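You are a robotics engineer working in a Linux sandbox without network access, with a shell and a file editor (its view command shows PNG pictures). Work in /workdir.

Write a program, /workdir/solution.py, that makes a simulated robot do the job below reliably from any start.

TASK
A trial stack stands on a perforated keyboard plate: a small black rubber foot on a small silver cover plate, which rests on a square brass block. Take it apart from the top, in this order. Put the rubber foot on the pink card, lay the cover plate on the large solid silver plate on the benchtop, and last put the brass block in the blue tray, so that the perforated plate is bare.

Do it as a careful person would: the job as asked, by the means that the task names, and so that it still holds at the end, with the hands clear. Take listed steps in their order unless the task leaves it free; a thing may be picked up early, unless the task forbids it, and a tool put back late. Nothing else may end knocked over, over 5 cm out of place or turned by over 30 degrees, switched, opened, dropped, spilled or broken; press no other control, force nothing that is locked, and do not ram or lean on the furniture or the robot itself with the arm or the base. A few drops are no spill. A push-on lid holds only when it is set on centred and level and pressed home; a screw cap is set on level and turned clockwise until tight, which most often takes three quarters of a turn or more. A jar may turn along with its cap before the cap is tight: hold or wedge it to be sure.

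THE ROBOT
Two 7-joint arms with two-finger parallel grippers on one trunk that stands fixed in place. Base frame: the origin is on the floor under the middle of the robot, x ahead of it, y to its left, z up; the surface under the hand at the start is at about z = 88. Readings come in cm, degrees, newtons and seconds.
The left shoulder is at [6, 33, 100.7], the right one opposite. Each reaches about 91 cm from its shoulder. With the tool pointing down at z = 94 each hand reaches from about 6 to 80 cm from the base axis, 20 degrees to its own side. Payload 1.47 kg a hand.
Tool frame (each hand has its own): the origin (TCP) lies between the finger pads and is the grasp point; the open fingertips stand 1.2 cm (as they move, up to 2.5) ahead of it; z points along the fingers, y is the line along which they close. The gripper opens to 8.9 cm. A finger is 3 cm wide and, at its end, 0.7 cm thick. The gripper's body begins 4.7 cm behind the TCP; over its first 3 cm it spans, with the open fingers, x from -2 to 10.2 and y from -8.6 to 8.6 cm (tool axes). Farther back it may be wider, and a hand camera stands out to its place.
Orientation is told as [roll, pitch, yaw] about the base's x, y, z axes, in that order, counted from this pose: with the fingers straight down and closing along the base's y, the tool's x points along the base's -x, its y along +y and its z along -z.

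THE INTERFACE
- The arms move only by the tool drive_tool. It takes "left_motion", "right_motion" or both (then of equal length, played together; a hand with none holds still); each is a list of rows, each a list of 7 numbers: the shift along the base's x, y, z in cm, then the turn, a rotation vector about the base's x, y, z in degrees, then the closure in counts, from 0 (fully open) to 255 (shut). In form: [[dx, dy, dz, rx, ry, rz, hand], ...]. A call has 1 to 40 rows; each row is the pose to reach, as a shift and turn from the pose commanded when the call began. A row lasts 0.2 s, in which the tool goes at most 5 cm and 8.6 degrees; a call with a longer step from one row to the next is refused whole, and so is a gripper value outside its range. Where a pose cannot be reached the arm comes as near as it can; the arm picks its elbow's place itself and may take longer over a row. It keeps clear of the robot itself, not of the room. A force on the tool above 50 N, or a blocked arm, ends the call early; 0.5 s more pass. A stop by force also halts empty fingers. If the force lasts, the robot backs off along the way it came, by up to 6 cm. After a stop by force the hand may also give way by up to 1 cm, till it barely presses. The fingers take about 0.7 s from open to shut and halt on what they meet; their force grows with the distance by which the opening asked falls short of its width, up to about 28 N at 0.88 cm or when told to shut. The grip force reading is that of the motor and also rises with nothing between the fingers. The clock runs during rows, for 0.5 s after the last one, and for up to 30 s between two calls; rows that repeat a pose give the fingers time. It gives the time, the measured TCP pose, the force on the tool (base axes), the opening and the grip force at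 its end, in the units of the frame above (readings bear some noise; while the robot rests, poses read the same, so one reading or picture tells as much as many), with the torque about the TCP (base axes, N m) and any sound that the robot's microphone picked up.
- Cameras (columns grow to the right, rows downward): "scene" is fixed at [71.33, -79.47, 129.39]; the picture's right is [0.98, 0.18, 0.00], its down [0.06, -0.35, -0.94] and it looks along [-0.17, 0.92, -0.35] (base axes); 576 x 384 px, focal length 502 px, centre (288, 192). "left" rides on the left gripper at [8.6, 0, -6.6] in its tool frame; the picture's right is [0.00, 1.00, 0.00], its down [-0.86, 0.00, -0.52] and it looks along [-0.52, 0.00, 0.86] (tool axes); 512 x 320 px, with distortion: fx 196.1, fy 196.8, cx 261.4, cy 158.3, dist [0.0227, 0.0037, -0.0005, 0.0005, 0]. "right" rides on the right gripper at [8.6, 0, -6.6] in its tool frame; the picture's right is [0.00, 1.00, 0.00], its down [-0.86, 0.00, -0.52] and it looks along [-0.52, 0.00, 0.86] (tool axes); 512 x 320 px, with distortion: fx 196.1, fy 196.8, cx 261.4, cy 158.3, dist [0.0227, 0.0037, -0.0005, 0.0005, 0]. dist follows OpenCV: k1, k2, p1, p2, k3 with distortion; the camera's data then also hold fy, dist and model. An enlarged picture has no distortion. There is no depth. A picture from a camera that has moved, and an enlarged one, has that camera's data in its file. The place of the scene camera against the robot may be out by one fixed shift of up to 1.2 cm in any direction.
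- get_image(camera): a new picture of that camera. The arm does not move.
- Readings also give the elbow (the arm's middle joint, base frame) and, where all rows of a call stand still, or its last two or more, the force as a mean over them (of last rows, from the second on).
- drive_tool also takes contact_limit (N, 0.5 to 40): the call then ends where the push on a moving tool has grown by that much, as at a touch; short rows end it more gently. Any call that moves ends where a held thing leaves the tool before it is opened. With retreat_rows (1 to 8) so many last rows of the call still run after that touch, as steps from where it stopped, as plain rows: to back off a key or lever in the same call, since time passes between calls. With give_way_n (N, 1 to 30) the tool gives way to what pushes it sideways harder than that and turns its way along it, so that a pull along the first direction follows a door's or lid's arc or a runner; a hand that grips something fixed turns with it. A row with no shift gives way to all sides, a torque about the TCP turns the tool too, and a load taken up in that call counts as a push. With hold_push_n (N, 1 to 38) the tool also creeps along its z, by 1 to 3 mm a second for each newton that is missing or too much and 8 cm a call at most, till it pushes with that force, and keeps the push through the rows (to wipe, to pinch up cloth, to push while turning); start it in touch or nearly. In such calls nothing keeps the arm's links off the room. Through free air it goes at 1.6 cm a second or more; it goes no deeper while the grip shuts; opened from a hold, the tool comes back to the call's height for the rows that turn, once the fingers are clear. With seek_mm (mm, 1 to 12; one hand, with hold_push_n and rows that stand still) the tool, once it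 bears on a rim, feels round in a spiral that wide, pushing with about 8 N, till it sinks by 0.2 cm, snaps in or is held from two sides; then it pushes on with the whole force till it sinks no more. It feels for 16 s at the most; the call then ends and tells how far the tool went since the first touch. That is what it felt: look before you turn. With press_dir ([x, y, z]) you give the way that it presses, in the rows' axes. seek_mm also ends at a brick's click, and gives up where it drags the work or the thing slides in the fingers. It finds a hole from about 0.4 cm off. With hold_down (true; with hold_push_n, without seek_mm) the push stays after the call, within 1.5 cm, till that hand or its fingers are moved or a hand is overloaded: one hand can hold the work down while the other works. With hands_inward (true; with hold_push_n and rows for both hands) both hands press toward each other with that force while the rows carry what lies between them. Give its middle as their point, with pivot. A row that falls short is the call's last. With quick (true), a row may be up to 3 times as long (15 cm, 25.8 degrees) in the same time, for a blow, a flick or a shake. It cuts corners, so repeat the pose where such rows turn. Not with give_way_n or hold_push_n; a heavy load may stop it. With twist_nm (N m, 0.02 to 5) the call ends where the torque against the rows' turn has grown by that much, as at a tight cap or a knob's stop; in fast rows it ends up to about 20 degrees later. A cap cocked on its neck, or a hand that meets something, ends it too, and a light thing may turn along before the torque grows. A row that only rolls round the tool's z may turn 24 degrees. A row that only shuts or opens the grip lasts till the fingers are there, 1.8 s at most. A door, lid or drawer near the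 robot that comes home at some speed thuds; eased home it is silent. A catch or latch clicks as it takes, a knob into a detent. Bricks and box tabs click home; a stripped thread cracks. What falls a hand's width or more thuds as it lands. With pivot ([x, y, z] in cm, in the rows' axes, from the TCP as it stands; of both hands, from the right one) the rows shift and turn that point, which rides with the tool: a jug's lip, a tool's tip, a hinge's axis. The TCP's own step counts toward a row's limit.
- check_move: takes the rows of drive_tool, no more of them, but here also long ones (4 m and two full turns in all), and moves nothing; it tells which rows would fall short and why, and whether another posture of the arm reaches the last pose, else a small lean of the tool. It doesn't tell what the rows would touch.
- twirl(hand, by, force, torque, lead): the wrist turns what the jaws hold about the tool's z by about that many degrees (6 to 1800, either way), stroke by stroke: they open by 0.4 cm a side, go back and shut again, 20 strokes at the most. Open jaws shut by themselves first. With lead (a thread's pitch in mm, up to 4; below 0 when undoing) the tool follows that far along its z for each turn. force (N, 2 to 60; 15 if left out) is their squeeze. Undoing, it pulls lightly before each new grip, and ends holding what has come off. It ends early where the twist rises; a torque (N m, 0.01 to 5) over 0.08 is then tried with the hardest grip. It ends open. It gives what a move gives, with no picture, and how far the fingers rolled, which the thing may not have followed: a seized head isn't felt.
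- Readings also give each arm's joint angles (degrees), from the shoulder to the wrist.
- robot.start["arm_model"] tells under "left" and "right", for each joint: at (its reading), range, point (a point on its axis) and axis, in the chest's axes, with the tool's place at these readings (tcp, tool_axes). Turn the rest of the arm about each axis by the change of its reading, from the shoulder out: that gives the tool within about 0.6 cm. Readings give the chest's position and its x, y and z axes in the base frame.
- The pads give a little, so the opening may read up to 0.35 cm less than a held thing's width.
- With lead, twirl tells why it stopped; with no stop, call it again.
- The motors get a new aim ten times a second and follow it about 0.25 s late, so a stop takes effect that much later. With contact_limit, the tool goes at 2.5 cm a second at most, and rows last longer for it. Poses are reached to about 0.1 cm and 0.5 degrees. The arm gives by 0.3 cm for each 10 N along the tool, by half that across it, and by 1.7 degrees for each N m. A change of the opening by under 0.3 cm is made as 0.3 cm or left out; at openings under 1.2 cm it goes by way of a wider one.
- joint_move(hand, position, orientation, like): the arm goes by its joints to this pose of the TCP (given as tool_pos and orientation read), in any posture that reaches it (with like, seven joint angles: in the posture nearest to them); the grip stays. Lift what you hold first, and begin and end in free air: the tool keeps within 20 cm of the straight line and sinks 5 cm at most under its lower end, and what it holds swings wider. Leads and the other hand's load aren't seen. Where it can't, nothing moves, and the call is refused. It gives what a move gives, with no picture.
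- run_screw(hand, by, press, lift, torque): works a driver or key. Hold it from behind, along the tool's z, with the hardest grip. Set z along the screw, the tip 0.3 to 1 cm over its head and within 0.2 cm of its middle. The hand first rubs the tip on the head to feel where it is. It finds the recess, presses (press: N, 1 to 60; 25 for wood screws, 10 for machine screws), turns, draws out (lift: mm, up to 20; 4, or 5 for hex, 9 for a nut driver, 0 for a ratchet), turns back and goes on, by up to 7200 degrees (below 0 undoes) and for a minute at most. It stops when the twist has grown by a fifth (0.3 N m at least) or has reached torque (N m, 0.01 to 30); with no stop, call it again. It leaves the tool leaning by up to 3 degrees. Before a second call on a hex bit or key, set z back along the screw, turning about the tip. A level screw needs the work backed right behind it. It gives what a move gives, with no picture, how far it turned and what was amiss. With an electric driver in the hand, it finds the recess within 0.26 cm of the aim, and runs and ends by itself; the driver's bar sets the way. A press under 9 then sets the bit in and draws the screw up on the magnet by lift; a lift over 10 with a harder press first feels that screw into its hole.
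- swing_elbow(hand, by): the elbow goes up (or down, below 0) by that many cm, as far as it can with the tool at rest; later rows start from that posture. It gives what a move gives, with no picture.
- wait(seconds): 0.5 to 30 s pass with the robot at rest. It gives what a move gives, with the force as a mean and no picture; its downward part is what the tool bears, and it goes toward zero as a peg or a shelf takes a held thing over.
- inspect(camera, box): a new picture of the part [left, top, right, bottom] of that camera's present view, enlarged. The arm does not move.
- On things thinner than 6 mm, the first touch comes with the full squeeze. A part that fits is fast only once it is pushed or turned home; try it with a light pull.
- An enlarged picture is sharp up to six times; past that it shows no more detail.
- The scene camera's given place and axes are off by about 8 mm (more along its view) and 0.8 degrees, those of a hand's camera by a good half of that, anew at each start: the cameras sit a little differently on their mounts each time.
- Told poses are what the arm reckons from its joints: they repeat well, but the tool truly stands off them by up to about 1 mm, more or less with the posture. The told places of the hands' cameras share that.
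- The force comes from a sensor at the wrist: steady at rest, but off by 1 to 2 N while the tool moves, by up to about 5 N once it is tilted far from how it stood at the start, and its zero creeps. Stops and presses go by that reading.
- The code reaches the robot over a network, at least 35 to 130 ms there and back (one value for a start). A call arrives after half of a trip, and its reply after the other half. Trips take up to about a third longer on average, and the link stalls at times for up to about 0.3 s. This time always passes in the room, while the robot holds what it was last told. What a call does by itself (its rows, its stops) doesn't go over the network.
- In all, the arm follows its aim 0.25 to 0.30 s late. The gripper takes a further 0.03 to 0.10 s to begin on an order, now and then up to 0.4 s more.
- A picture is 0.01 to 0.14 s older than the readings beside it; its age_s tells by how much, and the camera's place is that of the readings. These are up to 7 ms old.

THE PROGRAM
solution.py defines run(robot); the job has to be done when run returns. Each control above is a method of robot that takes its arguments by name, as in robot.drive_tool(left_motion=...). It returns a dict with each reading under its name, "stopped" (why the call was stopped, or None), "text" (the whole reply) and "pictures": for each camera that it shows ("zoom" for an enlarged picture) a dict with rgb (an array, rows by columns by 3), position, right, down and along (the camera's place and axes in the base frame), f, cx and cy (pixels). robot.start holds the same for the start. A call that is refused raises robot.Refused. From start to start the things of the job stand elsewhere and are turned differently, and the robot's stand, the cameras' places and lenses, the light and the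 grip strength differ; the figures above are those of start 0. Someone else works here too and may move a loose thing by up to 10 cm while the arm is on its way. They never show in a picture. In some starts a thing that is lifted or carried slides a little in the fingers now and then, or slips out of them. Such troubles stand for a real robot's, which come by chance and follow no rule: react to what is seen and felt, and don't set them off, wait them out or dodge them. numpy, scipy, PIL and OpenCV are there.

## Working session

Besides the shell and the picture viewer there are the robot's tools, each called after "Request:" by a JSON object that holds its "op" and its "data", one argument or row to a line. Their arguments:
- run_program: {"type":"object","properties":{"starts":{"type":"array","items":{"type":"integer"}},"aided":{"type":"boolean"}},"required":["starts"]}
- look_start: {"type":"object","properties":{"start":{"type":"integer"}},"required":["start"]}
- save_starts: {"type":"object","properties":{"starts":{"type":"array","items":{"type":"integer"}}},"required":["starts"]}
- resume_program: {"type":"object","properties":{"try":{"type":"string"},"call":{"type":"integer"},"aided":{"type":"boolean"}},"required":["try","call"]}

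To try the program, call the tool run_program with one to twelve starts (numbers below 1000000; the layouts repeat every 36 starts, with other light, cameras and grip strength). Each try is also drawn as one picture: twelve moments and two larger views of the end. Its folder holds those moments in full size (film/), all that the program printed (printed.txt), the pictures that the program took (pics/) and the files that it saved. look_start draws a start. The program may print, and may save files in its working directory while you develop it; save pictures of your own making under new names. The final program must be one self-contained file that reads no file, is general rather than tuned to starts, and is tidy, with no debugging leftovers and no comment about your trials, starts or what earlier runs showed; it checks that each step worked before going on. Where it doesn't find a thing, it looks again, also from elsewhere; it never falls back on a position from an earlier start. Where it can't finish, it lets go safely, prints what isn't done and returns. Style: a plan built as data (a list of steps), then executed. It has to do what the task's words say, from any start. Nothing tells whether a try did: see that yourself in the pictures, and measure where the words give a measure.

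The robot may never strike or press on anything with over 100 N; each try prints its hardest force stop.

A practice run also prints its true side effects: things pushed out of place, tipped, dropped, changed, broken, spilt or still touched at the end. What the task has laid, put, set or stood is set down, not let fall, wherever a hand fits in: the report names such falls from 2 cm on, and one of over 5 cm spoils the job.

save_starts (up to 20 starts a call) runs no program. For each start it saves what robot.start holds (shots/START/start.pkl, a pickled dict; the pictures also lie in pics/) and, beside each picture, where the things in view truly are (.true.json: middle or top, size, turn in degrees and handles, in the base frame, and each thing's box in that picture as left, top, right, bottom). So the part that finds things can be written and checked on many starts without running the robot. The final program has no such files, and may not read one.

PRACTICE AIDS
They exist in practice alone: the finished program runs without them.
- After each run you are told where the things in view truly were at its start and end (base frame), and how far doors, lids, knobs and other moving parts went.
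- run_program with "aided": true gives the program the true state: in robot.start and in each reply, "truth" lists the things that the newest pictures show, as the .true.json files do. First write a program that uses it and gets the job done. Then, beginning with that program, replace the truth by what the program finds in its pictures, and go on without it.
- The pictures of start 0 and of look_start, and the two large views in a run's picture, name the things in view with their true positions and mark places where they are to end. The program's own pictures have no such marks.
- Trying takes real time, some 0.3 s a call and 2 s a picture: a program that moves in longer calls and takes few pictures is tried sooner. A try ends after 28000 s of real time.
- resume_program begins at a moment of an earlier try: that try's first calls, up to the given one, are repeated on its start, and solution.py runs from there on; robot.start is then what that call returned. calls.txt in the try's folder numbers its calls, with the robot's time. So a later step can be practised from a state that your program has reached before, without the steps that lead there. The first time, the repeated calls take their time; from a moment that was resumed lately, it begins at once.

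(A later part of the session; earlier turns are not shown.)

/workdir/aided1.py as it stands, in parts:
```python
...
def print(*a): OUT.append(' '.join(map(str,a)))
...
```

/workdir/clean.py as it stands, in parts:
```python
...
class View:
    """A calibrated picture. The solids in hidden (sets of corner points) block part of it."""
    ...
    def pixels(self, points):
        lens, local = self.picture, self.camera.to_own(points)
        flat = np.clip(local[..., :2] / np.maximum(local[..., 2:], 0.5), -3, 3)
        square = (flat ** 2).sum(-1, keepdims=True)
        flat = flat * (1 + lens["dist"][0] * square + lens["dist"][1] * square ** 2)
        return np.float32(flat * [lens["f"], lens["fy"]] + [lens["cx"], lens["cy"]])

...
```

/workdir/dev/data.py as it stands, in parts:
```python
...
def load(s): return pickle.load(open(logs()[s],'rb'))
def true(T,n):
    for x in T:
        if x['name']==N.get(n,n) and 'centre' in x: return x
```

Request:
{"op": "run_program", "data": {
  "starts": [5,7,8,12,13,2]
}}

```text
start 5: the program ran to its end; ended at 191 s after 107 calls; force stops 0; side effects: none; picture: runs/010_start5/film.png
truly, at the start (base frame, cm): rubber foot middle [71.5, -0.6, 90.4], turned -90.0 degrees; index card middle [53.5, 3.0, 88.0], turned -90.0 degrees; arrow key cover plate middle [71.5, -0.7, 89.9], turned -90.0 degrees; short base plate middle [80.7, -18.6, 88.1], turned -91.0 degrees; brass case foot middle [71.5, -0.8, 89.0], turned -90.0 degrees; finished parts tray top [51.0, -36.6, 88.3], turned -14.0 degrees; finished parts tray middle [51.0, -36.6, 89.0], turned -14.0 degrees
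truly, at the end (base frame, cm): rubber foot middle [53.6, 2.9, 88.4], turned -77.0 degrees; index card middle [53.5, 3.0, 88.0], turned -90.0 degrees; arrow key cover plate middle [80.6, -18.6, 88.4], turned -154.0 degrees; short base plate middle [80.7, -18.6, 88.1], turned -91.0 degrees; brass case foot middle [50.8, -36.8, 89.1], turned -90.0 degrees; finished parts tray top [51.0, -36.6, 88.3], turned -14.0 degrees; finished parts tray middle [51.0, -36.6, 89.0], turned -14.0 degrees; blue test key middle [65.0, -50.8, 91.5], slid to -0.0 (shut 0.0, open 0.4); green test key middle [65.0, -48.4, 91.5], slid to -0.0 (shut 0.0, open 0.4); yellow test key middle [65.0, -46.0, 91.5], slid to -0.0 (shut 0.0, open 0.4); red test key middle [65.0, -43.6, 91.5], slid to -0.0 (shut 0.0, open 0.4); red-stem key switch middle [64.7, -61.5, 89.2], turned -66.0 degrees; key tester middle [68.0, -48.0, 89.4], turned -90.0 degrees; brown-stem key switch middle [64.7, -64.8, 89.2], turned -96.0 degrees; key tester switch middle [69.8, -52.4, 90.8], turned to 9.0 degrees (shut 9.0, open -9.0); blue-stem key switch middle [64.6, -69.0, 89.2], turned -71.0 degrees
truly, parts that move: yellow test key slides from 0 (shut) to 4 (open) mm: -0 at the start, -0 to -0 on the way, -0 at the end; red test key slides from 0 (shut) to 4 (open) mm: -0 at the start, -0 to -0 on the way, -0 at the end; green test key slides from 0 (shut) to 4 (open) mm: -0 at the start, -0 to -0 on the way, -0 at the end; blue test key slides from 0 (shut) to 4 (open) mm: -0 at the start, -0 to -0 on the way, -0 at the end; key tester switch turns from 9 (shut) to -9 (open) degrees: 9 at the start, 9 to 9 on the way, 9 at the end
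Done: the stack is taken apart and each piece is in its place.
grasps 4 short 0 lost 1 none 0

start 7: the program ran to its end; ended at 181 s after 96 calls; force stops 0; side effects: none; picture: runs/010_start7/film.png
truly, at the start (base frame, cm): rubber foot middle [66.5, 4.4, 90.4], turned -90.0 degrees; index card middle [48.5, 8.0, 88.0], turned -90.0 degrees; arrow key cover plate middle [66.5, 4.3, 89.9], turned -90.0 degrees; short base plate middle [75.7, -13.6, 88.1], turned -91.0 degrees; brass case foot middle [66.5, 4.2, 89.0], turned -90.0 degrees; finished parts tray top [43.2, -8.7, 88.3], turned 165.0 degrees; finished parts tray middle [43.2, -8.7, 89.0], turned 165.0 degrees; red test key middle [60.0, -38.6, 91.5], slid to -0.0 (shut 0.0, open 0.4); yellow test key middle [60.0, -41.0, 91.5], slid to -0.0 (shut 0.0, open 0.4); green test key middle [60.0, -43.4, 91.5], slid to -0.0 (shut 0.0, open 0.4)
truly, at the end (base frame, cm): rubber foot middle [48.5, 7.8, 88.4], turned -91.0 degrees; index card middle [48.5, 8.0, 88.0], turned -90.0 degrees; arrow key cover plate middle [75.7, -13.7, 88.4], turned -151.0 degrees; short base plate middle [75.7, -13.6, 88.1], turned -91.0 degrees; brass case foot middle [43.1, -8.7, 89.1], turned -90.0 degrees; finished parts tray top [43.2, -8.7, 88.3], turned 165.0 degrees; blue test key middle [60.0, -45.8, 91.5], slid to -0.0 (shut 0.0, open 0.4); green test key middle [60.0, -43.4, 91.5], slid to -0.0 (shut 0.0, open 0.4); yellow test key middle [60.0, -41.0, 91.5], slid to -0.0 (shut 0.0, open 0.4); red test key middle [60.0, -38.6, 91.5], slid to -0.0 (shut 0.0, open 0.4); red-stem key switch middle [59.7, -56.5, 89.2], turned -66.0 degrees; brown-stem key switch middle [59.7, -59.8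, 89.2], turned -96.0 degrees; blue-stem key switch middle [59.6, -64.0, 89.2], turned -71.0 degrees; key tester switch middle [64.8, -47.4, 90.8], turned to 9.0 degrees (shut 9.0, open -9.0); key tester middle [63.0, -43.0, 89.4], turned -90.0 degrees; switch tray middle [61.5, -60.0, 88.9], turned -88.0 degrees
truly, parts that move: red test key slides from 0 (shut) to 4 (open) mm: -0 at the start, -0 to -0 on the way, -0 at the end; yellow test key slides from 0 (shut) to 4 (open) mm: -0 at the start, -0 to -0 on the way, -0 at the end; green test key slides from 0 (shut) to 4 (open) mm: -0 at the start, -0 to -0 on the way, -0 at the end; blue test key slides from 0 (shut) to 4 (open) mm: -0 at the start, -0 to -0 on the way, -0 at the end; key tester switch turns from 9 (shut) to -9 (open) degrees: 9 at the start, 9 to 9 on the way, 9 at the end
Done: the stack is taken apart and each piece is in its place.
grasps 3 short 0 lost 0 none 1

start 8: the program ran to its end; ended at 209 s after 114 calls; force stops 0; side effects: none; picture: runs/010_start8/film.png
truly, at the start (base frame, cm): rubber foot middle [71.5, 4.4, 90.4], turned -90.0 degrees; index card middle [53.5, 8.0, 88.0], turned -90.0 degrees; arrow key cover plate middle [71.5, 4.3, 89.9], turned -90.0 degrees; short base plate middle [80.7, -13.6, 88.1], turned -91.0 degrees; brass case foot middle [71.5, 4.2, 89.0], turned -90.0 degrees; finished parts tray top [41.2, -32.5, 88.3], turned -173.0 degrees; finished parts tray middle [41.2, -32.5, 89.0], turned -173.0 degrees; red test key middle [65.0, -38.6, 91.5], slid to -0.0 (shut 0.0, open 0.4); yellow test key middle [65.0, -41.0, 91.5], slid to -0.0 (shut 0.0, open 0.4); green test key middle [65.0, -43.4, 91.5], slid to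 -0.0 (shut 0.0, open 0.4)
truly, at the end (base frame, cm): rubber foot middle [53.6, 7.8, 88.4], turned -88.0 degrees; index card middle [53.5, 8.0, 88.0], turned -90.0 degrees; arrow key cover plate middle [80.8, -13.7, 88.4], turned -152.0 degrees; short base plate middle [80.7, -13.6, 88.1], turned -91.0 degrees; brass case foot middle [41.2, -32.7, 89.1], turned -90.0 degrees; finished parts tray top [41.2, -32.5, 88.3], turned -173.0 degrees; finished parts tray middle [41.2, -32.5, 89.0], turned -173.0 degrees; blue test key middle [65.0, -45.8, 91.5], slid to -0.0 (shut 0.0, open 0.4); green test key middle [65.0, -43.4, 91.5], slid to -0.0 (shut 0.0, open 0.4); yellow test key middle [65.0, -41.0, 91.5], slid to -0.0 (shut 0.0, open 0.4); red test key middle [65.0, -38.6, 91.5], slid to -0.0 (shut 0.0, open 0.4); red-stem key switch middle [64.7, -56.5, 89.2], turned -66.0 degrees; brown-stem key switch middle [64.7, -59.8, 89.2], turned -96.0 degrees; blue-stem key switch middle [64.6, -64.0, 89.2], turned -71.0 degrees; switch tray middle [66.5, -60.0, 88.9], turned -88.0 degrees; key tester middle [68.0, -43.0, 89.4], turned -90.0 degrees
truly, parts that move: red test key slides from 0 (shut) to 4 (open) mm: -0 at the start, -0 to -0 on the way, -0 at the end; yellow test key slides from 0 (shut) to 4 (open) mm: -0 at the start, -0 to -0 on the way, -0 at the end; green test key slides from 0 (shut) to 4 (open) mm: -0 at the start, -0 to -0 on the way, -0 at the end; blue test key slides from 0 (shut) to 4 (open) mm: -0 at the start, -0 to -0 on the way, -0 at the end; key tester switch turns from 9 (shut) to -9 (open) degrees: 9 at the start, 9 to 9 on the way, 9 at the end
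Done: the stack is taken apart and each piece is in its place.
grasps 5 short 0 lost 1 none 0

start 12: the program ran to its end; ended at 205 s after 107 calls; force stops 0; side effects: none; picture: runs/010_start12/film.png
truly, at the start (base frame, cm): rubber foot middle [61.5, 14.4, 90.4], turned -90.0 degrees; index card middle [43.5, 18.0, 88.0], turned -90.0 degrees; arrow key cover plate middle [61.5, 14.3, 89.9], turned -90.0 degrees; short base plate middle [70.7, -3.6, 88.1], turned -91.0 degrees; brass case foot middle [61.5, 14.2, 89.0], turned -90.0 degrees; finished parts tray top [42.7, -23.6, 88.3], turned 82.0 degrees; finished parts tray middle [42.7, -23.6, 89.0], turned 82.0 degrees; red test key middle [55.0, -28.6, 91.5], slid to -0.0 (shut 0.0, open 0.4); yellow test key middle [55.0, -31.0, 91.5], slid to -0.0 (shut 0.0, open 0.4); green test key middle [55.0, -33.4, 91.5], slid to -0.0 (shut 0.0, open 0.4); blue test key middle [55.0, -35.8, 91.5], slid to -0.0 (shut 0.0, open 0.4); key tester middle [58.0, -33.0, 89.4], turned -90.0 degrees; key tester switch middle [59.8, -37.4, 90.8], turned to 9.0 degrees (shut 9.0, open -9.0); red-stem key switch middle [54.7, -46.5, 89.2], turned -66.0 degrees; number-pad switch plate middle [70.0, 14.4, 88.1], turned -89.0 degrees
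truly, at the end (base frame, cm): rubber foot middle [43.6, 18.0, 88.4], turned -90.0 degrees; index card middle [43.5, 18.0, 88.0], turned -90.0 degrees; arrow key cover plate middle [69.9, -2.8, 88.4], turned 172.0 degrees; short base plate middle [70.7, -3.6, 88.1], turned -91.0 degrees; brass case foot middle [42.2, -23.8, 89.1], turned -91.0 degrees; finished parts tray top [42.7, -23.6, 88.3], turned 82.0 degrees; brown-stem key switch middle [54.7, -49.8, 89.2], turned -96.0 degrees; red-stem key switch middle [54.7, -46.5, 89.2], turned -66.0 degrees; blue test key middle [55.0, -35.8, 91.5], slid to -0.0 (shut 0.0, open 0.4); switch tray middle [56.5, -50.0, 88.9], turned -88.0 degrees; green test key middle [55.0, -33.4, 91.5], slid to -0.0 (shut 0.0, open 0.4); yellow test key middle [55.0, -31.0, 91.5], slid to -0.0 (shut 0.0, open 0.4); key tester switch middle [59.8, -37.4, 90.8], turned to 9.0 degrees (shut 9.0, open -9.0); red test key middle [55.0, -28.6, 91.5], slid to -0.0 (shut 0.0, open 0.4); finished parts tray middle [42.7, -23.6, 89.0], turned 82.0 degrees; key tester middle [58.0, -33.0, 89.4], turned -90.0 degrees
truly, parts that move: red test key slides from 0 (shut) to 4 (open) mm: -0 at the start, -0 to -0 on the way, -0 at the end; yellow test key slides from 0 (shut) to 4 (open) mm: -0 at the start, -0 to -0 on the way, -0 at the end; green test key slides from 0 (shut) to 4 (open) mm: -0 at the start, -0 to -0 on the way, -0 at the end; blue test key slides from 0 (shut) to 4 (open) mm: -0 at the start, -0 to -0 on the way, -0 at the end; key tester switch turns from 9 (shut) to -9 (open) degrees: 9 at the start, 9 to 9 on the way, 9 at the end
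Done: the stack is taken apart and each piece is in its place.
grasps 4 short 0 lost 1 none 0

start 13: the program ran to its end; ended at 195 s after 107 calls; force stops 0; side effects: spare foot tipped; picture: runs/010_start13/film.png
truly, at the start (base frame, cm): rubber foot middle [61.5, 14.4, 90.4], turned -90.0 degrees; index card middle [43.5, 18.0, 88.0], turned -90.0 degrees; arrow key cover plate middle [61.5, 14.3, 89.9], turned -90.0 degrees; short base plate middle [70.7, -3.6, 88.1], turned -91.0 degrees; brass case foot middle [61.5, 14.2, 89.0], turned -90.0 degrees; finished parts tray top [30.5, 13.1, 88.3], turned -146.0 degrees; finished parts tray middle [30.5, 13.1, 89.0], turned -146.0 degrees; red test key middle [55.0, -28.6, 91.5], slid to -0.0 (shut 0.0, open 0.4); yellow test key middle [55.0, -31.0, 91.5], slid to -0.0 (shut 0.0, open 0.4); green test key middle [55.0, -33.4, 91.5], slid to -0.0 (shut 0.0, open 0.4); blue test key middle [55.0, -35.8, 91.5], slid to -0.0 (shut 0.0, open 0.4); key tester middle [58.0, -33.0, 89.4], turned -90.0 degrees; number-pad switch plate middle [70.0, 14.4, 88.1], turned -89.0 degrees; divider strip middle [65.0, 29.3, 88.1], turned -91.0 degrees
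truly, at the end (base frame, cm): rubber foot middle [43.6, 17.9, 88.4], turned -101.0 degrees; index card middle [43.5, 18.0, 88.0], turned -90.0 degrees; arrow key cover plate middle [70.0, -3.0, 88.4], turned -21.0 degrees; short base plate middle [70.7, -3.6, 88.1], turned -91.0 degrees; brass case foot middle [30.2, 13.1, 89.1], turned -91.0 degrees; finished parts tray top [30.5, 13.1, 88.3], turned -146.0 degrees; keycap middle [53.0, -62.8, 91.1], turned -90.0 degrees; brown-stem key switch middle [54.7, -49.8, 89.2], turned -96.0 degrees; blue-stem key switch middle [54.6, -54.0, 89.2], turned -71.0 degrees; red-stem key switch middle [54.7, -46.5, 89.2], turned -66.0 degrees; keycap middle [53.0, -66.0, 91.1], turned -90.0 degrees; blue test key middle [55.0, -35.8, 91.5], slid to -0.0 (shut 0.0, open 0.4); switch tray middle [56.5, -50.0, 88.9], turned -88.0 degrees; green test key middle [55.0, -33.4, 91.5], slid to -0.0 (shut 0.0, open 0.4); keycap display block middle [53.0, -66.0, 89.3], turned -90.0 degrees; keycap middle [53.0, -69.2, 91.1], turned -90.0 degrees
truly, parts that move: red test key slides from 0 (shut) to 4 (open) mm: -0 at the start, -0 to -0 on the way, -0 at the end; yellow test key slides from 0 (shut) to 4 (open) mm: -0 at the start, -0 to -0 on the way, -0 at the end; green test key slides from 0 (shut) to 4 (open) mm: -0 at the start, -0 to -0 on the way, -0 at the end; blue test key slides from 0 (shut) to 4 (open) mm: -0 at the start, -0 to -0 on the way, -0 at the end; key tester switch turns from 9 (shut) to -9 (open) degrees: 9 at the start, 9 to 9 on the way, 9 at the end
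Done: the stack is taken apart and each piece is in its place.
grasps 4 short 0 lost 1 none 0

start 2: the program ran to its end; ended at 211 s after 124 calls; force stops 0; side effects: none; picture: runs/010_start2/film.png
truly, at the start (base frame, cm): rubber foot middle [76.5, 14.4, 90.4], turned -90.0 degrees; index card middle [58.5, 18.0, 88.0], turned -90.0 degrees; arrow key cover plate middle [76.5, 14.3, 89.9], turned -90.0 degrees; short base plate middle [85.7, -3.6, 88.1], turned -91.0 degrees; brass case foot middle [76.5, 14.2, 89.0], turned -90.0 degrees; finished parts tray top [49.8, -3.5, 88.3], turned -18.0 degrees; finished parts tray middle [49.8, -3.5, 89.0], turned -18.0 degrees; red test key middle [70.0, -28.6, 91.5], slid to -0.0 (shut 0.0, open 0.4)
truly, at the end (base frame, cm): rubber foot middle [58.7, 17.4, 88.4], turned -82.0 degrees; index card middle [58.5, 18.0, 88.0], turned -90.0 degrees; arrow key cover plate middle [82.6, -2.9, 88.4], turned -31.0 degrees; short base plate middle [85.7, -3.6, 88.1], turned -91.0 degrees; brass case foot middle [49.9, -3.6, 89.1], turned -95.0 degrees; finished parts tray top [49.8, -3.5, 88.3], turned -18.0 degrees
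truly, parts that move: red test key slides from 0 (shut) to 4 (open) mm: -0 at the start, -0 to -0 on the way, -0 at the end; blue test key slides from 0 (shut) to 4 (open) mm: -0 at the start, -0 to -0 on the way, -0 at the end; green test key slides from 0 (shut) to 4 (open) mm: -0 at the start, -0 to -0 on the way, -0 at the end; yellow test key slides from 0 (shut) to 4 (open) mm: -0 at the start, -0 to -0 on the way, -0 at the end; key tester switch turns from 9 (shut) to -9 (open) degrees: 9 at the start, 9 to 9 on the way, 9 at the end
Done: the stack is taken apart and each piece is in its place.
grasps 5 short 0 lost 2 none 0
```

```bash
cd /workdir && sed -n 18,100p runs/010_start13/log.txt | cut -c1-190
```

```text
  FIND rubber foot 2 [61.5  14.27 90.49] yaw 0.0 tilt 0.0 [0.8, 0.4, 0.37] [1.0, 0.69, 0.52]
  FIND cover plate 2 [61.47 14.17 89.99] yaw -0.2 tilt 0.9 [0.58, 0.1, 0.06] [0.96, 0.65, 0.55]
 PLACED? rubber foot False
 GRASP rubber foot ('left', 1.95, 3.0, array([0.  , 0.19, 1.91]), array([-90.,  12.,  -0.])) 0.3
    r 69.2 16 [34.0, -50.06, 113.91] [-24.9  10.2   0. ] F [0.3, 0.2, 0.4] gap 8.88 0.0  
    l 74.3 21 [61.57, 14.4, 96.39] [-89.9  12.   -0.3] F [-0.1, 0.1, -0.2] gap 3.05 0.1  
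  FIND rubber foot 1 [61.51 14.2  90.49] yaw -0.0 tilt 0.0 [0.66, 0.52, 0.27] [1.0, 0.62, 0.62]
    l 75.5 1 [61.48, 14.42, 95.37] [-90.1  12.2   0.3] F [-0.2, -0.2, 0.4] gap 3.05 0.0  
    l 79.4 14 [61.47, 14.38, 92.52] [-90.   11.8   0. ] F [-0.1, 0.2, 0.5] gap 3.05 0.0 T stopped in row 15 (left hand): the force on the tool changed by as much as was asked; the 
    l 80.5 1 [61.47, 14.38, 92.52] [-90.   11.7   0. ] F [-0.1, 0.3, 0.2] gap 3.05 0.1  
    l 81.9 1 [61.49, 14.38, 92.55] [-90.   11.8   0.1] F [0.0, 0.1, 0.0] gap 1.81 27.8  
    l 83.4 3 [61.5, 14.4, 94.4] [-90.   11.8   0.1] F [-0.3, 0.1, 0.3] gap 1.81 28.1  
    l 84.9 10 [53.26, 16.04, 94.35] [-90.1  11.7   0.2] F [-0.2, 0.3, 0.3] gap 0.0 22.5  stopped in row 5 (left hand): the held thing left the tool; the commanded pose is now the 
    l 86.8 5 [53.29, 16.03, 98.33] [-90.   11.7   0.1] F [-0.3, -0.4, 0.0] gap 0.0 22.9  
    l 90.7 15 [47.47, 22.49, 98.03] [-11.9  32.9   0.1] F [0.1, 0.1, 0.4] gap 8.88 0.0  
    l 92.3 3 [45.36, 12.13, 98.02] [-11.9  32.9   0.2] F [0.3, 0.1, 0.3] gap 8.88 0.1  
  FIND rubber foot 2 [52.18 17.15 88.85] yaw -0.0 tilt 0.0 [0.88, 0.37, 0.27] [1.0, 0.77, 0.69]
 PLACED? rubber foot False
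 GRASP rubber foot ('left', 1.95, 3.0, array([ 0.  , -0.  ,  1.65]), array([-15.,   0.,   0.])) 0.2
    l 95.0 7 [52.23, 17.27, 94.52] [-15.    0.3  -0.3] F [-0.1, -0.1, 0.5] gap 2.97 0.2  
  FIND rubber foot 1 [52.03 17.19 88.85] yaw 0.0 tilt 0.0 [0.86, 0.34, 0.33] [1.0, 1.0, 0.73]
    l 96.2 1 [51.95, 17.09, 93.41] [-15.1  -0.1   0.1] F [0.0, 0.4, 0.4] gap 2.97 0.1  
    l 100.0 14 [52.04, 17.22, 90.54] [-15.1  -0.1   0.1] F [-0.2, -0.3, 0.6] gap 2.97 0.0 T stopped in row 15 (left hand): the force on the tool changed by as much as was asked; the 
    l 101.1 1 [52.05, 17.21, 90.54] [-15.1  -0.1   0.1] F [-0.1, -0.1, 0.2] gap 2.97 0.0  
    l 102.4 1 [52.06, 17.21, 90.57] [-15.1  -0.1   0.1] F [0.1, 0.0, 1.0] gap 1.84 27.9  
    l 104.3 5 [52.07, 17.2, 93.84] [-15.1  -0.1   0.1] F [-0.3, 0.0, -0.3] gap 1.84 27.2  
    l 106.2 5 [43.58, 17.94, 93.88] [-15.1  -0.1   0.1] F [0.3, 0.2, 0.0] gap 1.84 27.8  
  FIND pink card 1 [43.53 17.9  88.02] yaw -0.3 tilt 0.0 [0.66, 0.4, 0.37] [1.0, 0.56, 0.72]
    l 110.5 18 [43.62, 17.9, 90.6] [-15.1  -0.1   0. ] F [-0.1, 0.3, 0.6] gap 1.84 28.4 T stopped in row 17 (left hand): the force on the tool changed by as much as was asked; the 
    l 111.8 1 [43.62, 17.9, 90.6] [-15.1  -0.1   0. ] F [0.1, 0.2, 0.0] gap 3.16 0.1  
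    l 113.6 5 [43.58, 17.94, 94.64] [-15.1  -0.    0.1] F [-0.1, 0.2, 0.1] gap 3.16 0.1  
    l 115.9 7 [37.93, 24.61, 97.9] [-12.9  33.1  -0.2] F [-0.1, -0.1, 0.3] gap 8.88 0.1  
    l 117.5 3 [35.48, 14.41, 98.03] [-13.   33.   -0.2] F [0.1, 0.7, 0.6] gap 8.88 0.2  
  FIND rubber foot 2 [43.7  17.83 88.95] yaw 0.0 tilt 0.0 [0.92, 0.42, 0.32] [1.0, 0.52, 0.61]
  FIND pink card 2 [43.6  17.86 88.02] yaw -0.2 tilt 0.0 [0.87, 0.54, 0.54] [1.0, 0.56, 0.6]
 PLACED? rubber foot True
    l 119.8 5 [52.92, 9.65, 102.36] [-11.9  32.8   0.3] F [-0.1, 0.4, 0.2] gap 8.88 0.0  
    l 121.6 3 [55.21, 21.73, 102.24] [-11.   33.2  -0.1] F [0.1, 0.1, 0.2] gap 8.88 0.0  
  FIND cover plate 2 [61.44 14.13 89.94] yaw -0.3 tilt 0.7 [0.64, 0.11, 0.1] [0.99, 0.45, 0.53]
 PLACED? cover plate False
 GRASP cover plate ('left', 7.36, 8.88, array([ 0.  , -0.57,  0.91]), array([-90.5,  11.8,   0.7])) 0.1
    l 126.3 15 [61.39, 13.44, 94.81] [-90.3  11.5   0.7] F [-0.5, 0.2, 0.2] gap 8.88 0.0  
  FIND cover plate 1 [61.41 14.1  89.94] yaw -0.5 tilt 0.9 [0.5, 0.12, 0.09] [0.92, 0.89, 0.76]
    l 127.8 1 [61.44, 13.48, 93.35] [-90.8  12.    0.9] F [-0.4, 0.1, 0.0] gap 8.88 0.0  
    l 131.5 14 [61.4, 13.4, 90.32] [-90.2  12.    0.9] F [-0.5, 0.5, 0.6] gap 8.88 0.0 T 
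    l 132.8 2 [61.43, 13.54, 90.84] [-90.6  11.8   0.2] F [-0.1, 0.2, -0.1] gap 8.88 0.1  
    l 134.0 1 [61.33, 13.48, 90.9] [-90.6  11.8   0.2] F [0.3, 0.3, 0.2] gap 7.37 27.7  
    l 135.5 3 [61.39, 13.52, 92.66] [-90.6  11.8   0.3] F [-0.4, -0.4, -0.8] gap 7.37 28.2  
    l 139.1 13 [70.48, -3.17, 92.7] [-20.3  12.3  -0.5] F [-0.3, 0.2, -0.5] gap 7.37 27.8  
  FIND solid plate 1 [70.55 -3.64 88.32] yaw -0.4 tilt 0.0 [0.32, 0.27, 0.26] [0.99, 0.79, 0.86]
    l 142.7 19 [70.48, -3.24, 90.4] [-20.4  11.6  -0.4] F [-0.1, 0.0, 0.7] gap 7.37 27.8 T stopped in row 13 (left hand): the force on the tool changed by as much as was asked; the 
    l 144.0 1 [70.49, -3.23, 90.4] [-20.4  11.6  -0.4] F [-0.3, 0.1, 0.1] gap 8.64 0.1  
    l 145.9 5 [70.45, -3.19, 94.36] [-20.3  11.7  -0.4] F [-0.2, 0.1, -0.2] gap 8.64 0.1  
    l 147.7 4 [60.79, -6.51, 101.36] [-17.5  33.   -0.2] F [-0.1, -0.3, 0.7] gap 8.64 0.1  
    l 149.5 3 [64.57, 5.26, 101.27] [-17.7  33.3   0.3] F [-0.6, -0.2, 0.4] gap 8.64 0.0  
  FIND cover plate 2 [70.08 -3.15 88.46] yaw 68.8 tilt 2.0 [0.43, 0.19, 0.17] [0.82, 0.52, 0.48]
  FIND solid plate 2 [70.67 -3.68 88.32] yaw -0.3 tilt 0.0 [0.85, 0.62, 0.55] [0.97, 0.74, 0.74]
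 PLACED? cover plate True
    l 152.1 3 [53.43, 10.15, 99.89] [-11.4  33.    0. ] F [0.3, -0.3, 0.2] gap 8.64 0.1  
    l 153.7 3 [55.63, 20.92, 99.97] [-11.4  33.    0. ] F [0.0, -0.4, 0.3] gap 8.64 0.1  
  FIND brass block 2 [61.56 14.16 90.04] yaw -0.9 tilt 0.0 [0.83, 0.31, 0.3] [0.95, 0.31, 0.4]
 PLACED? brass block False
 GRASP brass block ('left', 4.0, 5.8, array([0.  , 0.  , 1.19]), array([-0.9, -0. , -0. ])) 0.1
    l 156.2 7 [61.52, 14.12, 95.21] [-0.9 -0.1 -0. ] F [0.0, -0.2, 0.0] gap 5.83 0.1  
  FIND brass block 1 [61.77 14.18 90.04] yaw 88.7 tilt 0.0 [0.63, 0.42, 0.25] [0.84, 0.36, 0.62]
    l 157.5 1 [61.84, 14.24, 93.95] [-0.8 -0.  -0.1] F [-0.3, 0.0, 0.2] gap 5.83 0.2  
    l 161.2 14 [61.76, 14.13, 90.94] [-0.9 -0.1 -0.1] F [-0.4, 0.2, 0.1] gap 5.83 0.1 T 
    l 162.2 1 [61.74, 14.15, 91.3] [-0.8  0.4  0.1] F [-0.4, 0.1, -0.1] gap 5.83 0.1  
    l 163.7 1 [61.74, 14.14, 91.29] [-0.8  0.3  0.1] F [-0.3, -0.2, 0.1] gap 4.0 27.6  
    l 165.4 4 [61.77, 14.15, 93.98] [-0.8  0.3  0.1] F [-0.2, -0.3, -1.9] gap 4.0 27.5  
    l 169.5 16 [30.41, 13.04, 93.98] [-0.9 -0.1  0.2] F [0.0, 0.1, -1.9] gap 4.0 27.6  
  FIND blue tray 1 [30.56 12.98 90.02] yaw 34.3 tilt 0.0 [0.59, 0.43, 0.36] [0.96, 0.8, 0.58]
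    l 173.1 18 [30.43, 13.04, 91.44] [-0.9 -0.1  0.2] F [-0.1, 0.1, -1.9] gap 4.0 28.0 T stopped in row 14 (left hand): the force on the tool changed by as much as was asked; the 
    l 174.3 1 [30.44, 13.03, 91.44] [-0.9 -0.1  0.2] F [0.0, 0.3, -0.2] gap 5.29 0.1  
    l 176.2 5 [30.4, 13.08, 95.45] [-0.9 -0.1  0.2] F [-0.1, 0.0, 0.1] gap 5.29 0.1  
    l 178.1 5 [25.33, 9.24, 100.81] [-23.6  12.1   0.1] F [0.0, -0.2, -0.3] gap 8.88 0.1  
    l 179.7 3 [29.77, 19.42, 100.79] [-23.6  12.1   0.1] F [-0.4, -0.1, 0.3] gap 8.88 0.1  
  FIND brass block 2 [30.18 13.   90.04] yaw 88.8 tilt 0.0 [0.89, 0.4, 0.32] [0.9, 0.92, 0.39]
  FIND blue tray 2 [30.52 12.99 90.02] yaw 34.1 tilt 0.0 [0.83, 0.52, 0.49] [0.9, 0.54, 0.61]
 PLACED? brass block True
    l 181.9 5 [35.67, 14.29, 97.97] [-12.9  33.   -0.1] F [-0.2, 0.1, 0.6] gap 8.88 0.0  
    l 183.5 3 [38.07, 24.53, 97.86] [-13.1  33.   -0.2] F [-0.1, -0.1, 0.1] gap 8.88 0.0  
  FIND rubber foot 2 [43.68 17.84 88.91] yaw -0.0 tilt 0.0 [0.93, 0.44, 0.35] [1.0, 0.48, 0.46]
```

View /workdir/runs/010_start13/film.png

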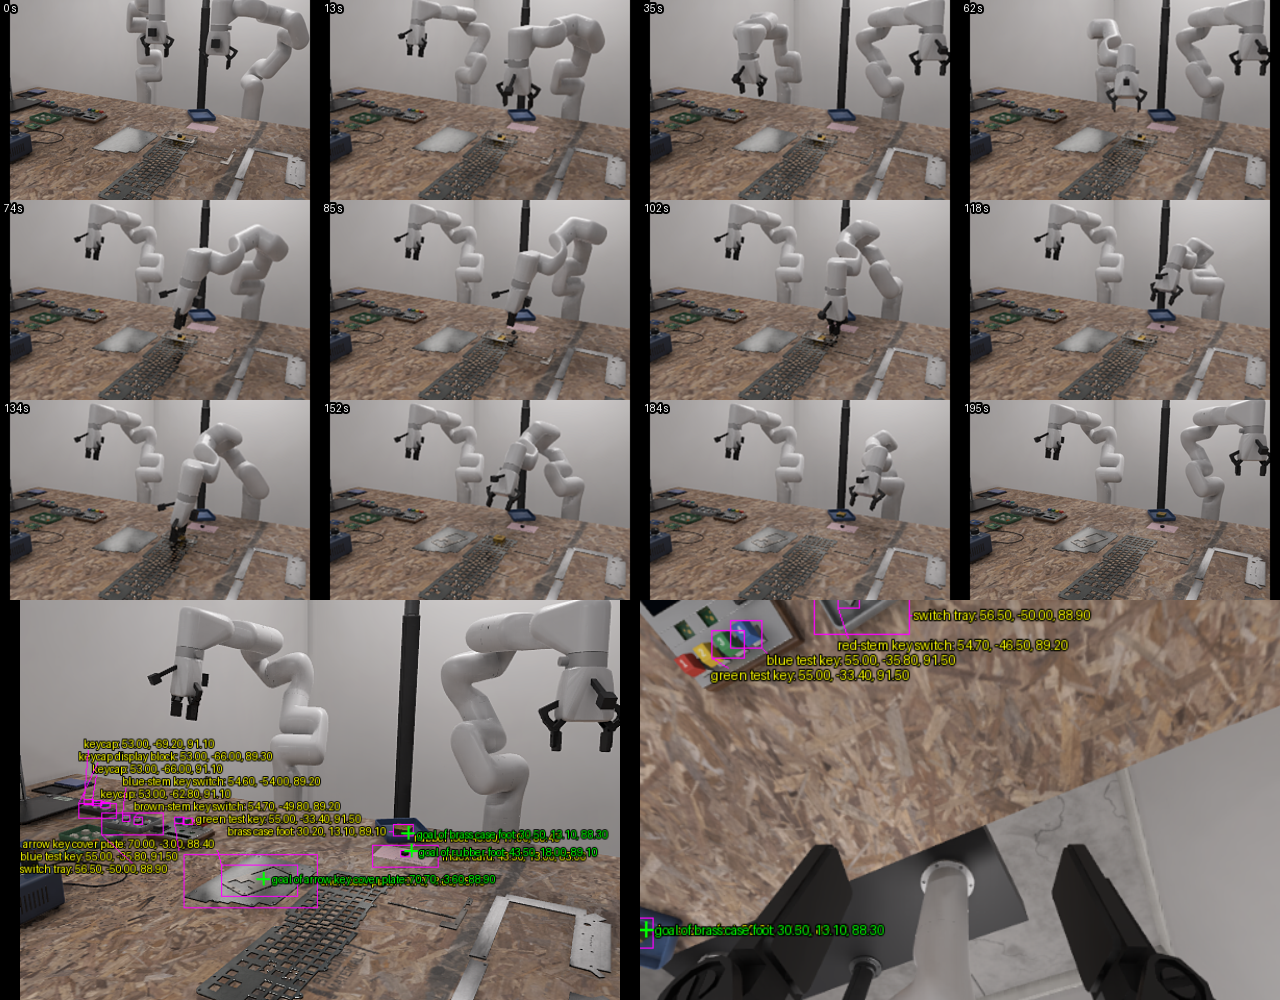

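```bash
cd /workdir && cat > dev/crop.py <<'E'
import sys,pickle,numpy as np,cv2
sys.path.insert(0,'/workdir')
import clean as c
rows=[]
for d in sys.argv[2:]:
    L=pickle.load(open(f'runs/{d}/log.pkl','rb')); tiles=[]
    for e in L:
        if e['shape']=='rubber foot' and e['pose']:
            for p,a in e['views']:
                v=c.View(p,*a); u=v.pixels(e['pose'][0]-[0,0,.3]); x,y=np.int32(u)
                im=np.pad(p['rgb'],((30,30),(30,30),(0,0)))[y+8:y+52,x+8:x+52]
                im=np.uint8(255*(im/255.)**0.55)
                t=cv2.resize(im,(176,176),interpolation=cv2.INTER_CUBIC); cv2.putText(t,'%.2f'%e['pose'][0][2],(2,12),0,.45,(255,255,0)); tiles.append(t)
    tiles=(tiles+[np.zeros((176,176,3),np.uint8)]*10)[:10]; rows.append(np.hstack(tiles))
cv2.imwrite(sys.argv[1],np.vstack(rows)[...,::-1])
E
python3 dev/crop.py v/foot.png 010_start13 009_start13 010_start2 010_start5
```

```text
(no output)
```

View /workdir/v/foot.png

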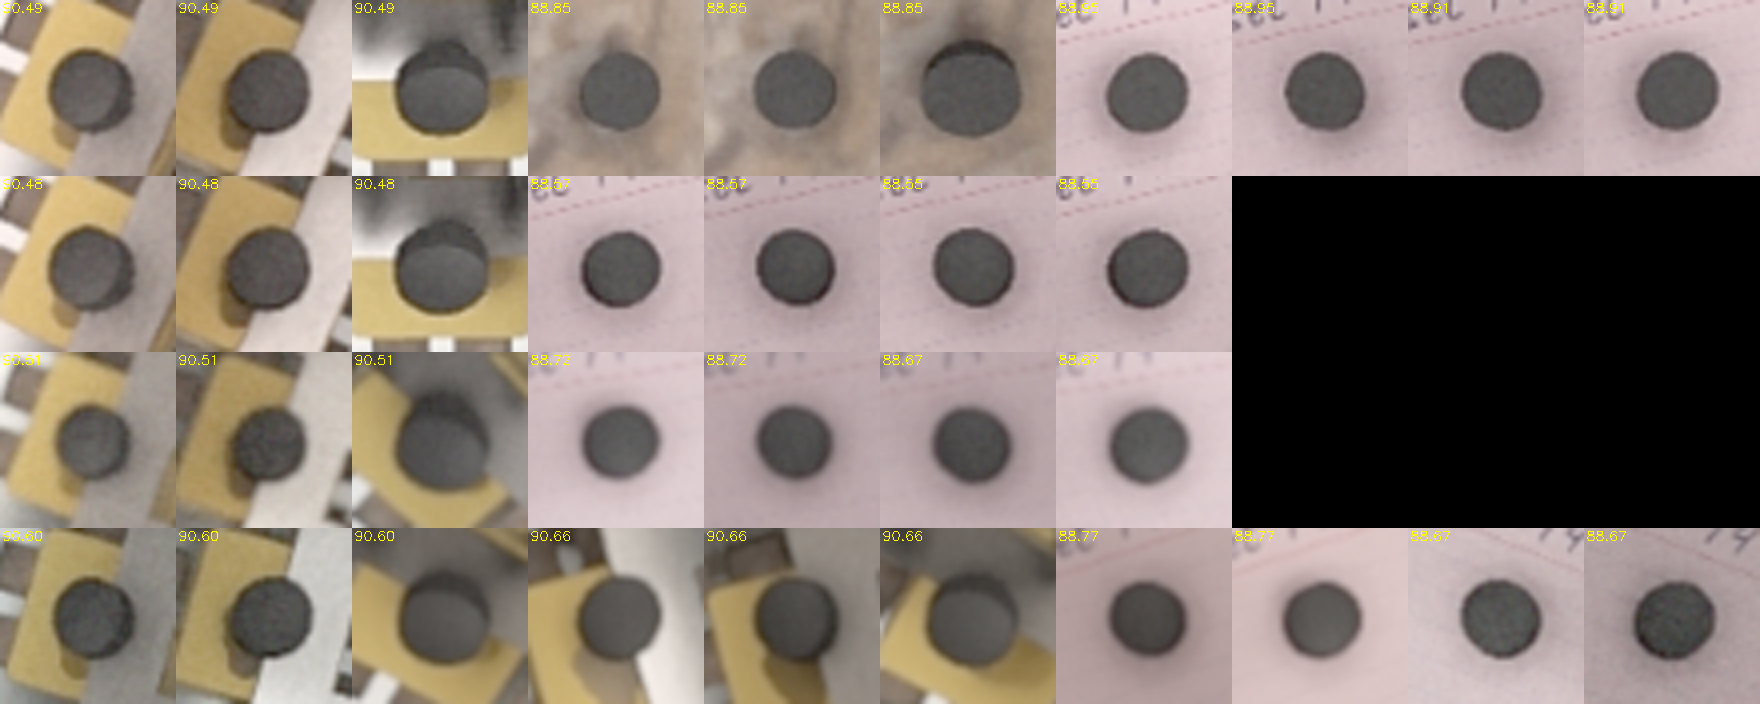

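```bash
cd /workdir && for s in 5 2 8 12; do echo "== $s"; grep -n -A12 "GRASP" runs/010_start$s/log.txt | grep -B9 -A1 "left the" | grep -v "FIND\|PLACED" | cut -c1-170; done; grep -n "GRASP" runs/010_start8/log.txt | cut -c1-150; cat runs/010_start2/pics/*zoom*.json 2>/dev/null | head
```

```text
== 5
21: GRASP rubber foot ('left', 1.95, 3.0, array([-0.02,  0.04,  1.99]), array([-60.,  18.,   0.])) 0.4
22-    r 66.9 14 [34.02, -49.99, 114.0] [-24.8   9.9   0.1] F [0.7, 0.5, 0.0] gap 8.88 0.0  
23-    l 72.3 22 [71.67, -0.69, 96.66] [-60.3  18.3   0.3] F [0.4, -0.1, 0.4] gap 2.97 0.0  
25-    l 73.5 1 [71.39, -0.6, 95.51] [-59.8  17.8   0.3] F [0.5, 0.2, 0.5] gap 2.97 0.2  
26-    l 77.0 14 [71.42, -0.71, 92.82] [-60.1  18.2  -0.3] F [0.3, 0.1, 1.0] gap 3.0 0.2 T stopped in row 15 (left hand): the force on the tool changed by as much as was 
27-    l 78.0 1 [71.43, -0.7, 92.82] [-60.1  18.2  -0.3] F [0.4, 0.2, 0.8] gap 3.0 0.2  
28-    l 79.1 1 [71.41, -0.65, 93.14] [-60.3  18.    0.2] F [-0.5, 0.8, 3.7] gap 1.53 21.0  
29-    l 80.1 3 [71.37, -0.64, 94.47] [-60.1  17.9   0.1] F [0.0, 0.1, 0.1] gap 0.0 17.3  stopped in row 3 (left hand): the held thing left the tool; the commanded pose i
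30-    l 81.9 5 [71.34, -0.63, 98.48] [-60.2  17.9   0.1] F [0.3, 0.3, 0.3] gap 0.0 16.7  
== 2
--
66: GRASP brass block ('left', 4.0, 5.8, array([-0.27,  0.  ,  1.45]), array([-0.9, 12. , -0. ])) 0.1
67-    l 134.6 5 [76.26, 14.19, 95.47] [-1.  11.8  0.3] F [0.0, -0.4, -0.4] gap 5.88 0.1  
69-    l 135.7 1 [76.64, 14.17, 94.25] [-1.1 11.9  0.2] F [-0.1, -0.2, -0.3] gap 5.88 0.1  
70-    l 139.3 14 [76.61, 14.17, 91.33] [-1.  12.  -0.3] F [-0.1, -0.2, -0.1] gap 5.88 0.0 T 
71-    l 140.4 1 [76.49, 14.24, 91.56] [-1.  12.  -0.2] F [-0.2, -0.2, 0.0] gap 5.88 0.1  
72-    l 141.8 1 [76.49, 14.21, 91.58] [-1.1 11.9  0.2] F [-0.2, -0.7, 0.1] gap 4.0 27.4  
73-    l 143.4 4 [76.53, 14.24, 94.32] [-1.1 11.9  0.2] F [-0.6, -0.1, -2.5] gap 4.0 27.7  
74-    l 145.0 17 [69.31, 9.54, 94.33] [-0.9 12.5 -0. ] F [-0.2, -0.4, -0.1] gap 0.0 22.8  stopped in row 5 (left hand): the held thing left the tool; the commanded pose 
75-    l 146.8 5 [69.31, 9.52, 98.36] [-1.  12.4  0. ] F [-0.5, -0.2, -0.1] gap 0.0 22.3  
--
--
83: GRASP brass block ('left', 4.0, 5.8, array([0.  , 0.21, 1.33]), array([-5.,  6., -0.])) 0.1
84-    l 155.7 6 [73.62, 12.54, 95.35] [-4.8  6.1 -0.2] F [-0.1, -0.2, -0.2] gap 5.8 0.0  
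86-    l 156.8 1 [74.01, 12.36, 94.14] [-5.4  5.9  0.2] F [-0.1, -0.2, -0.4] gap 5.8 0.1  
87-    l 160.4 14 [73.93, 12.3, 91.19] [-4.9  6.  -0.3] F [-0.4, -0.2, -0.1] gap 5.8 0.1 T 
88-    l 161.5 1 [73.91, 12.36, 91.38] [-4.9  5.9  0.2] F [-0.1, -0.1, -0.2] gap 5.8 0.0  
89-    l 162.9 1 [73.91, 12.34, 91.38] [-4.9  5.9  0.3] F [0.0, 0.0, -0.1] gap 4.0 27.5  
90-    l 164.5 4 [73.87, 12.36, 94.19] [-4.9  5.9  0.3] F [-0.2, -0.6, -2.2] gap 4.0 27.9  
91-    l 166.2 15 [65.74, 7.07, 94.24] [-4.8  6.2  0.1] F [-0.2, 0.0, -0.3] gap 0.0 21.9  stopped in row 6 (left hand): the held thing left the tool; the commanded pose i
92-    l 168.0 5 [65.73, 7.07, 98.23] [-4.9  6.1  0.1] F [0.3, -0.5, -0.4] gap 0.0 21.7  
== 8
--
67: GRASP brass block ('right', 4.0, 5.8, array([-0.08,  0.  ,  1.53]), array([-0.1, 18. , -0. ])) 0.1
68-    r 139.7 5 [71.49, 4.28, 95.13] [-0.1 18.2  0.1] F [0.1, -0.4, 0.1] gap 5.84 0.0  
70-    r 140.9 1 [71.36, 4.43, 93.99] [-0.  17.9 -0.3] F [0.0, -0.3, 0.0] gap 5.84 0.1  
71-    r 144.8 15 [71.34, 4.46, 91.06] [-0.2 17.8  0.3] F [0.0, -0.5, 0.5] gap 5.84 0.1 T stopped in row 16 (right hand): the force on the tool changed by as much as was 
72-    r 146.1 1 [71.33, 4.45, 91.36] [-0.1 18.2  0. ] F [0.0, -0.1, 0.0] gap 5.84 0.0  
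73-    r 147.5 1 [71.32, 4.47, 91.36] [-0.1 18.2  0. ] F [0.1, -0.2, 0.0] gap 4.0 28.2  
74-    r 149.3 5 [71.26, 4.5, 94.51] [-0.1 18.1  0. ] F [0.2, -0.3, -2.1] gap 4.0 27.6  
75-    r 150.8 24 [65.28, -2.95, 94.52] [-0.2 18.5  0.4] F [0.3, -0.4, 0.1] gap 0.0 19.2  stopped in row 5 (right hand): the held thing left the tool; the commanded pose 
76-    r 152.7 5 [65.23, -3.01, 98.53] [-0.2 18.3  0.3] F [-0.1, -0.3, 0.0] gap 0.0 22.5  
== 12
33-    l 90.8 1 [43.66, 18.22, 91.0] [-89.8  12.1  -0.2] F [-0.2, -0.2, 0.4] gap 3.04 0.0  
--
44: GRASP cover plate ('left', 7.36, 8.88, array([ 0.  , -0.5 ,  0.97]), array([-90.3,  14.9,   0.5])) 0.2
45-    l 107.3 15 [61.59, 13.76, 94.96] [-90.3  14.9   0.5] F [-0.3, -0.2, 0.4] gap 8.88 0.0  
47-    l 108.8 1 [61.7, 13.69, 93.51] [-90.2  15.    0.4] F [-0.3, -0.3, 0.4] gap 8.88 0.1  
48-    l 112.5 14 [61.6, 13.69, 90.52] [-90.3  15.    0.4] F [-0.3, -0.4, 0.4] gap 8.88 0.0 T 
49-    l 113.7 2 [61.63, 13.84, 91.09] [-90.3  15.    0.5] F [-0.2, -0.3, 0.4] gap 8.88 0.0  
50-    l 115.6 1 [61.64, 13.85, 91.1] [-90.3  14.9   0.6] F [-0.4, -0.3, 0.5] gap 7.36 28.0  
51-    l 117.2 3 [61.61, 13.87, 92.87] [-90.3  14.9   0.6] F [-0.2, -0.4, 0.2] gap 2.84 3.8  stopped in row 4 (left hand): the held thing left the tool; the commanded pos
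52-    l 119.1 5 [61.59, 13.86, 96.93] [-90.3  14.9   0.7] F [-0.2, -0.3, 0.4] gap 0.0 22.9  
21: GRASP rubber foot ('left', 1.95, 3.0, array([-0.02,  0.07,  1.95]), array([-75.,  15.,   0.])) 0.3
44: GRASP cover plate ('right', 7.36, 8.88, array([-0.09, -1.06,  0.92]), array([90.4, 24.3, -3.6])) 0.2
67: GRASP brass block ('right', 4.0, 5.8, array([-0.08,  0.  ,  1.53]), array([-0.1, 18. , -0. ])) 0.1
81: GRASP brass block ('right', 4.0, 5.8, array([-0.21,  0.  ,  1.33]), array([-0.2,  6. , -0. ])) 0.1
89: GRASP brass block ('right', 4.0, 5.8, array([0.  , 0.  , 1.19]), array([89.6,  0. ,  0. ])) 0.1
```

```bash
cd /workdir && cat dev/tp.py | head -40; python3 - <<'E'
import json,glob,collections
P=collections.defaultdict(list)
for s in range(36):
    T={}
    for f in glob.glob(f'shots/{s}/pics/*.true.json'):
        d=json.load(open(f))
        for t in (d if isinstance(d,list) else d.get('things',d)):
            if 'centre' in t: T[t['name']]=t
    P[tuple(T['rubber foot']['centre'][:2])].append(s)
for k in sorted(P): print(k,P[k])
E
```

```text
import sys,pickle,time;sys.path.insert(0,'/workdir')
from clean import *
np.set_printoptions(suppress=True,precision=1)
class R: start=pickle.load(open('/workdir/shots/3/start.pkl','rb'))
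arms=[Arm(R,h) for h in HANDS]
def P(x,y,z,a=0): return Pose(np.array([x,y,z],float),turn(a*UP))
for bx,by,tx,ty in((61.5,9.2,34.6,-27.4),(61.5,14.2,30.5,13.1),(61.5,14.2,28.8,-21.2),(61.5,4.2,30.5,1),(66.5,19.2,41,-9.6),(66.5,4.2,43,-8),(71.5,9.2,55.6,-35.8),(71.5,-.8,51,-36.6),(71.5,14.2,52,-21),(71.5,4.2,41,-32.5),(76.5,14.2,49.8,-3.5),(76.5,4.2,58,-30)):
    poses={FOOT:P(bx,by+.1,90.5),COVER:P(bx,by+.1,90.05),CARD:P(bx-18,by+3.8,88),PLATE:P(bx+9.2,by-17.8,88.3),TRAY:P(tx,ty,90,30)}
    print(bx,by,tx,ty);busy=arms[1]
    for st in PLAN:
        if st.thing is BLOCK: poses[BLOCK]=P(bx,by,89.85)
        t=time.time();g=choose_grasp(st,arms,busy,poses,88.,[]);th=poses[st.thing]
        if g is None: print('   none',st.thing.name);continue
        busy=g.arm;c,r=choose_release(g,th.raised(2),release_options(st,th,poses[st.goal]))
        print('   ',st.thing.name[:5],g.arm.hand,g.grip.width,g.opening,tool_angles(g.tool_at(th).axes),'->',tool_angles(g.tool_at(r).axes),poses[st.goal].to_own(r.place)[:2],round(c,1),f'{time.time()-t:.1f}s','look',[round(tool_angles(x[0].axes)[1]) if (x:=a.stereo_poses(r.place,21)) else None for a in arms])
        poses[st.thing]=r
(61.5, -0.6) [23]
(61.5, 4.4) [9, 14, 15, 18, 29, 30, 32]
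(61.5, 9.4) [3, 10, 11, 19, 26]
(61.5, 14.4) [12, 13, 31, 35]
(66.5, 4.4) [7, 16, 17]
(66.5, 9.4) [22, 24, 27, 28]
(66.5, 14.4) [21]
(66.5, 19.4) [20]
(71.5, -0.6) [5, 25]
(71.5, 4.4) [4, 8]
(71.5, 9.4) [0, 1, 34]
(71.5, 14.4) [6, 33]
(76.5, 14.4) [2]
```

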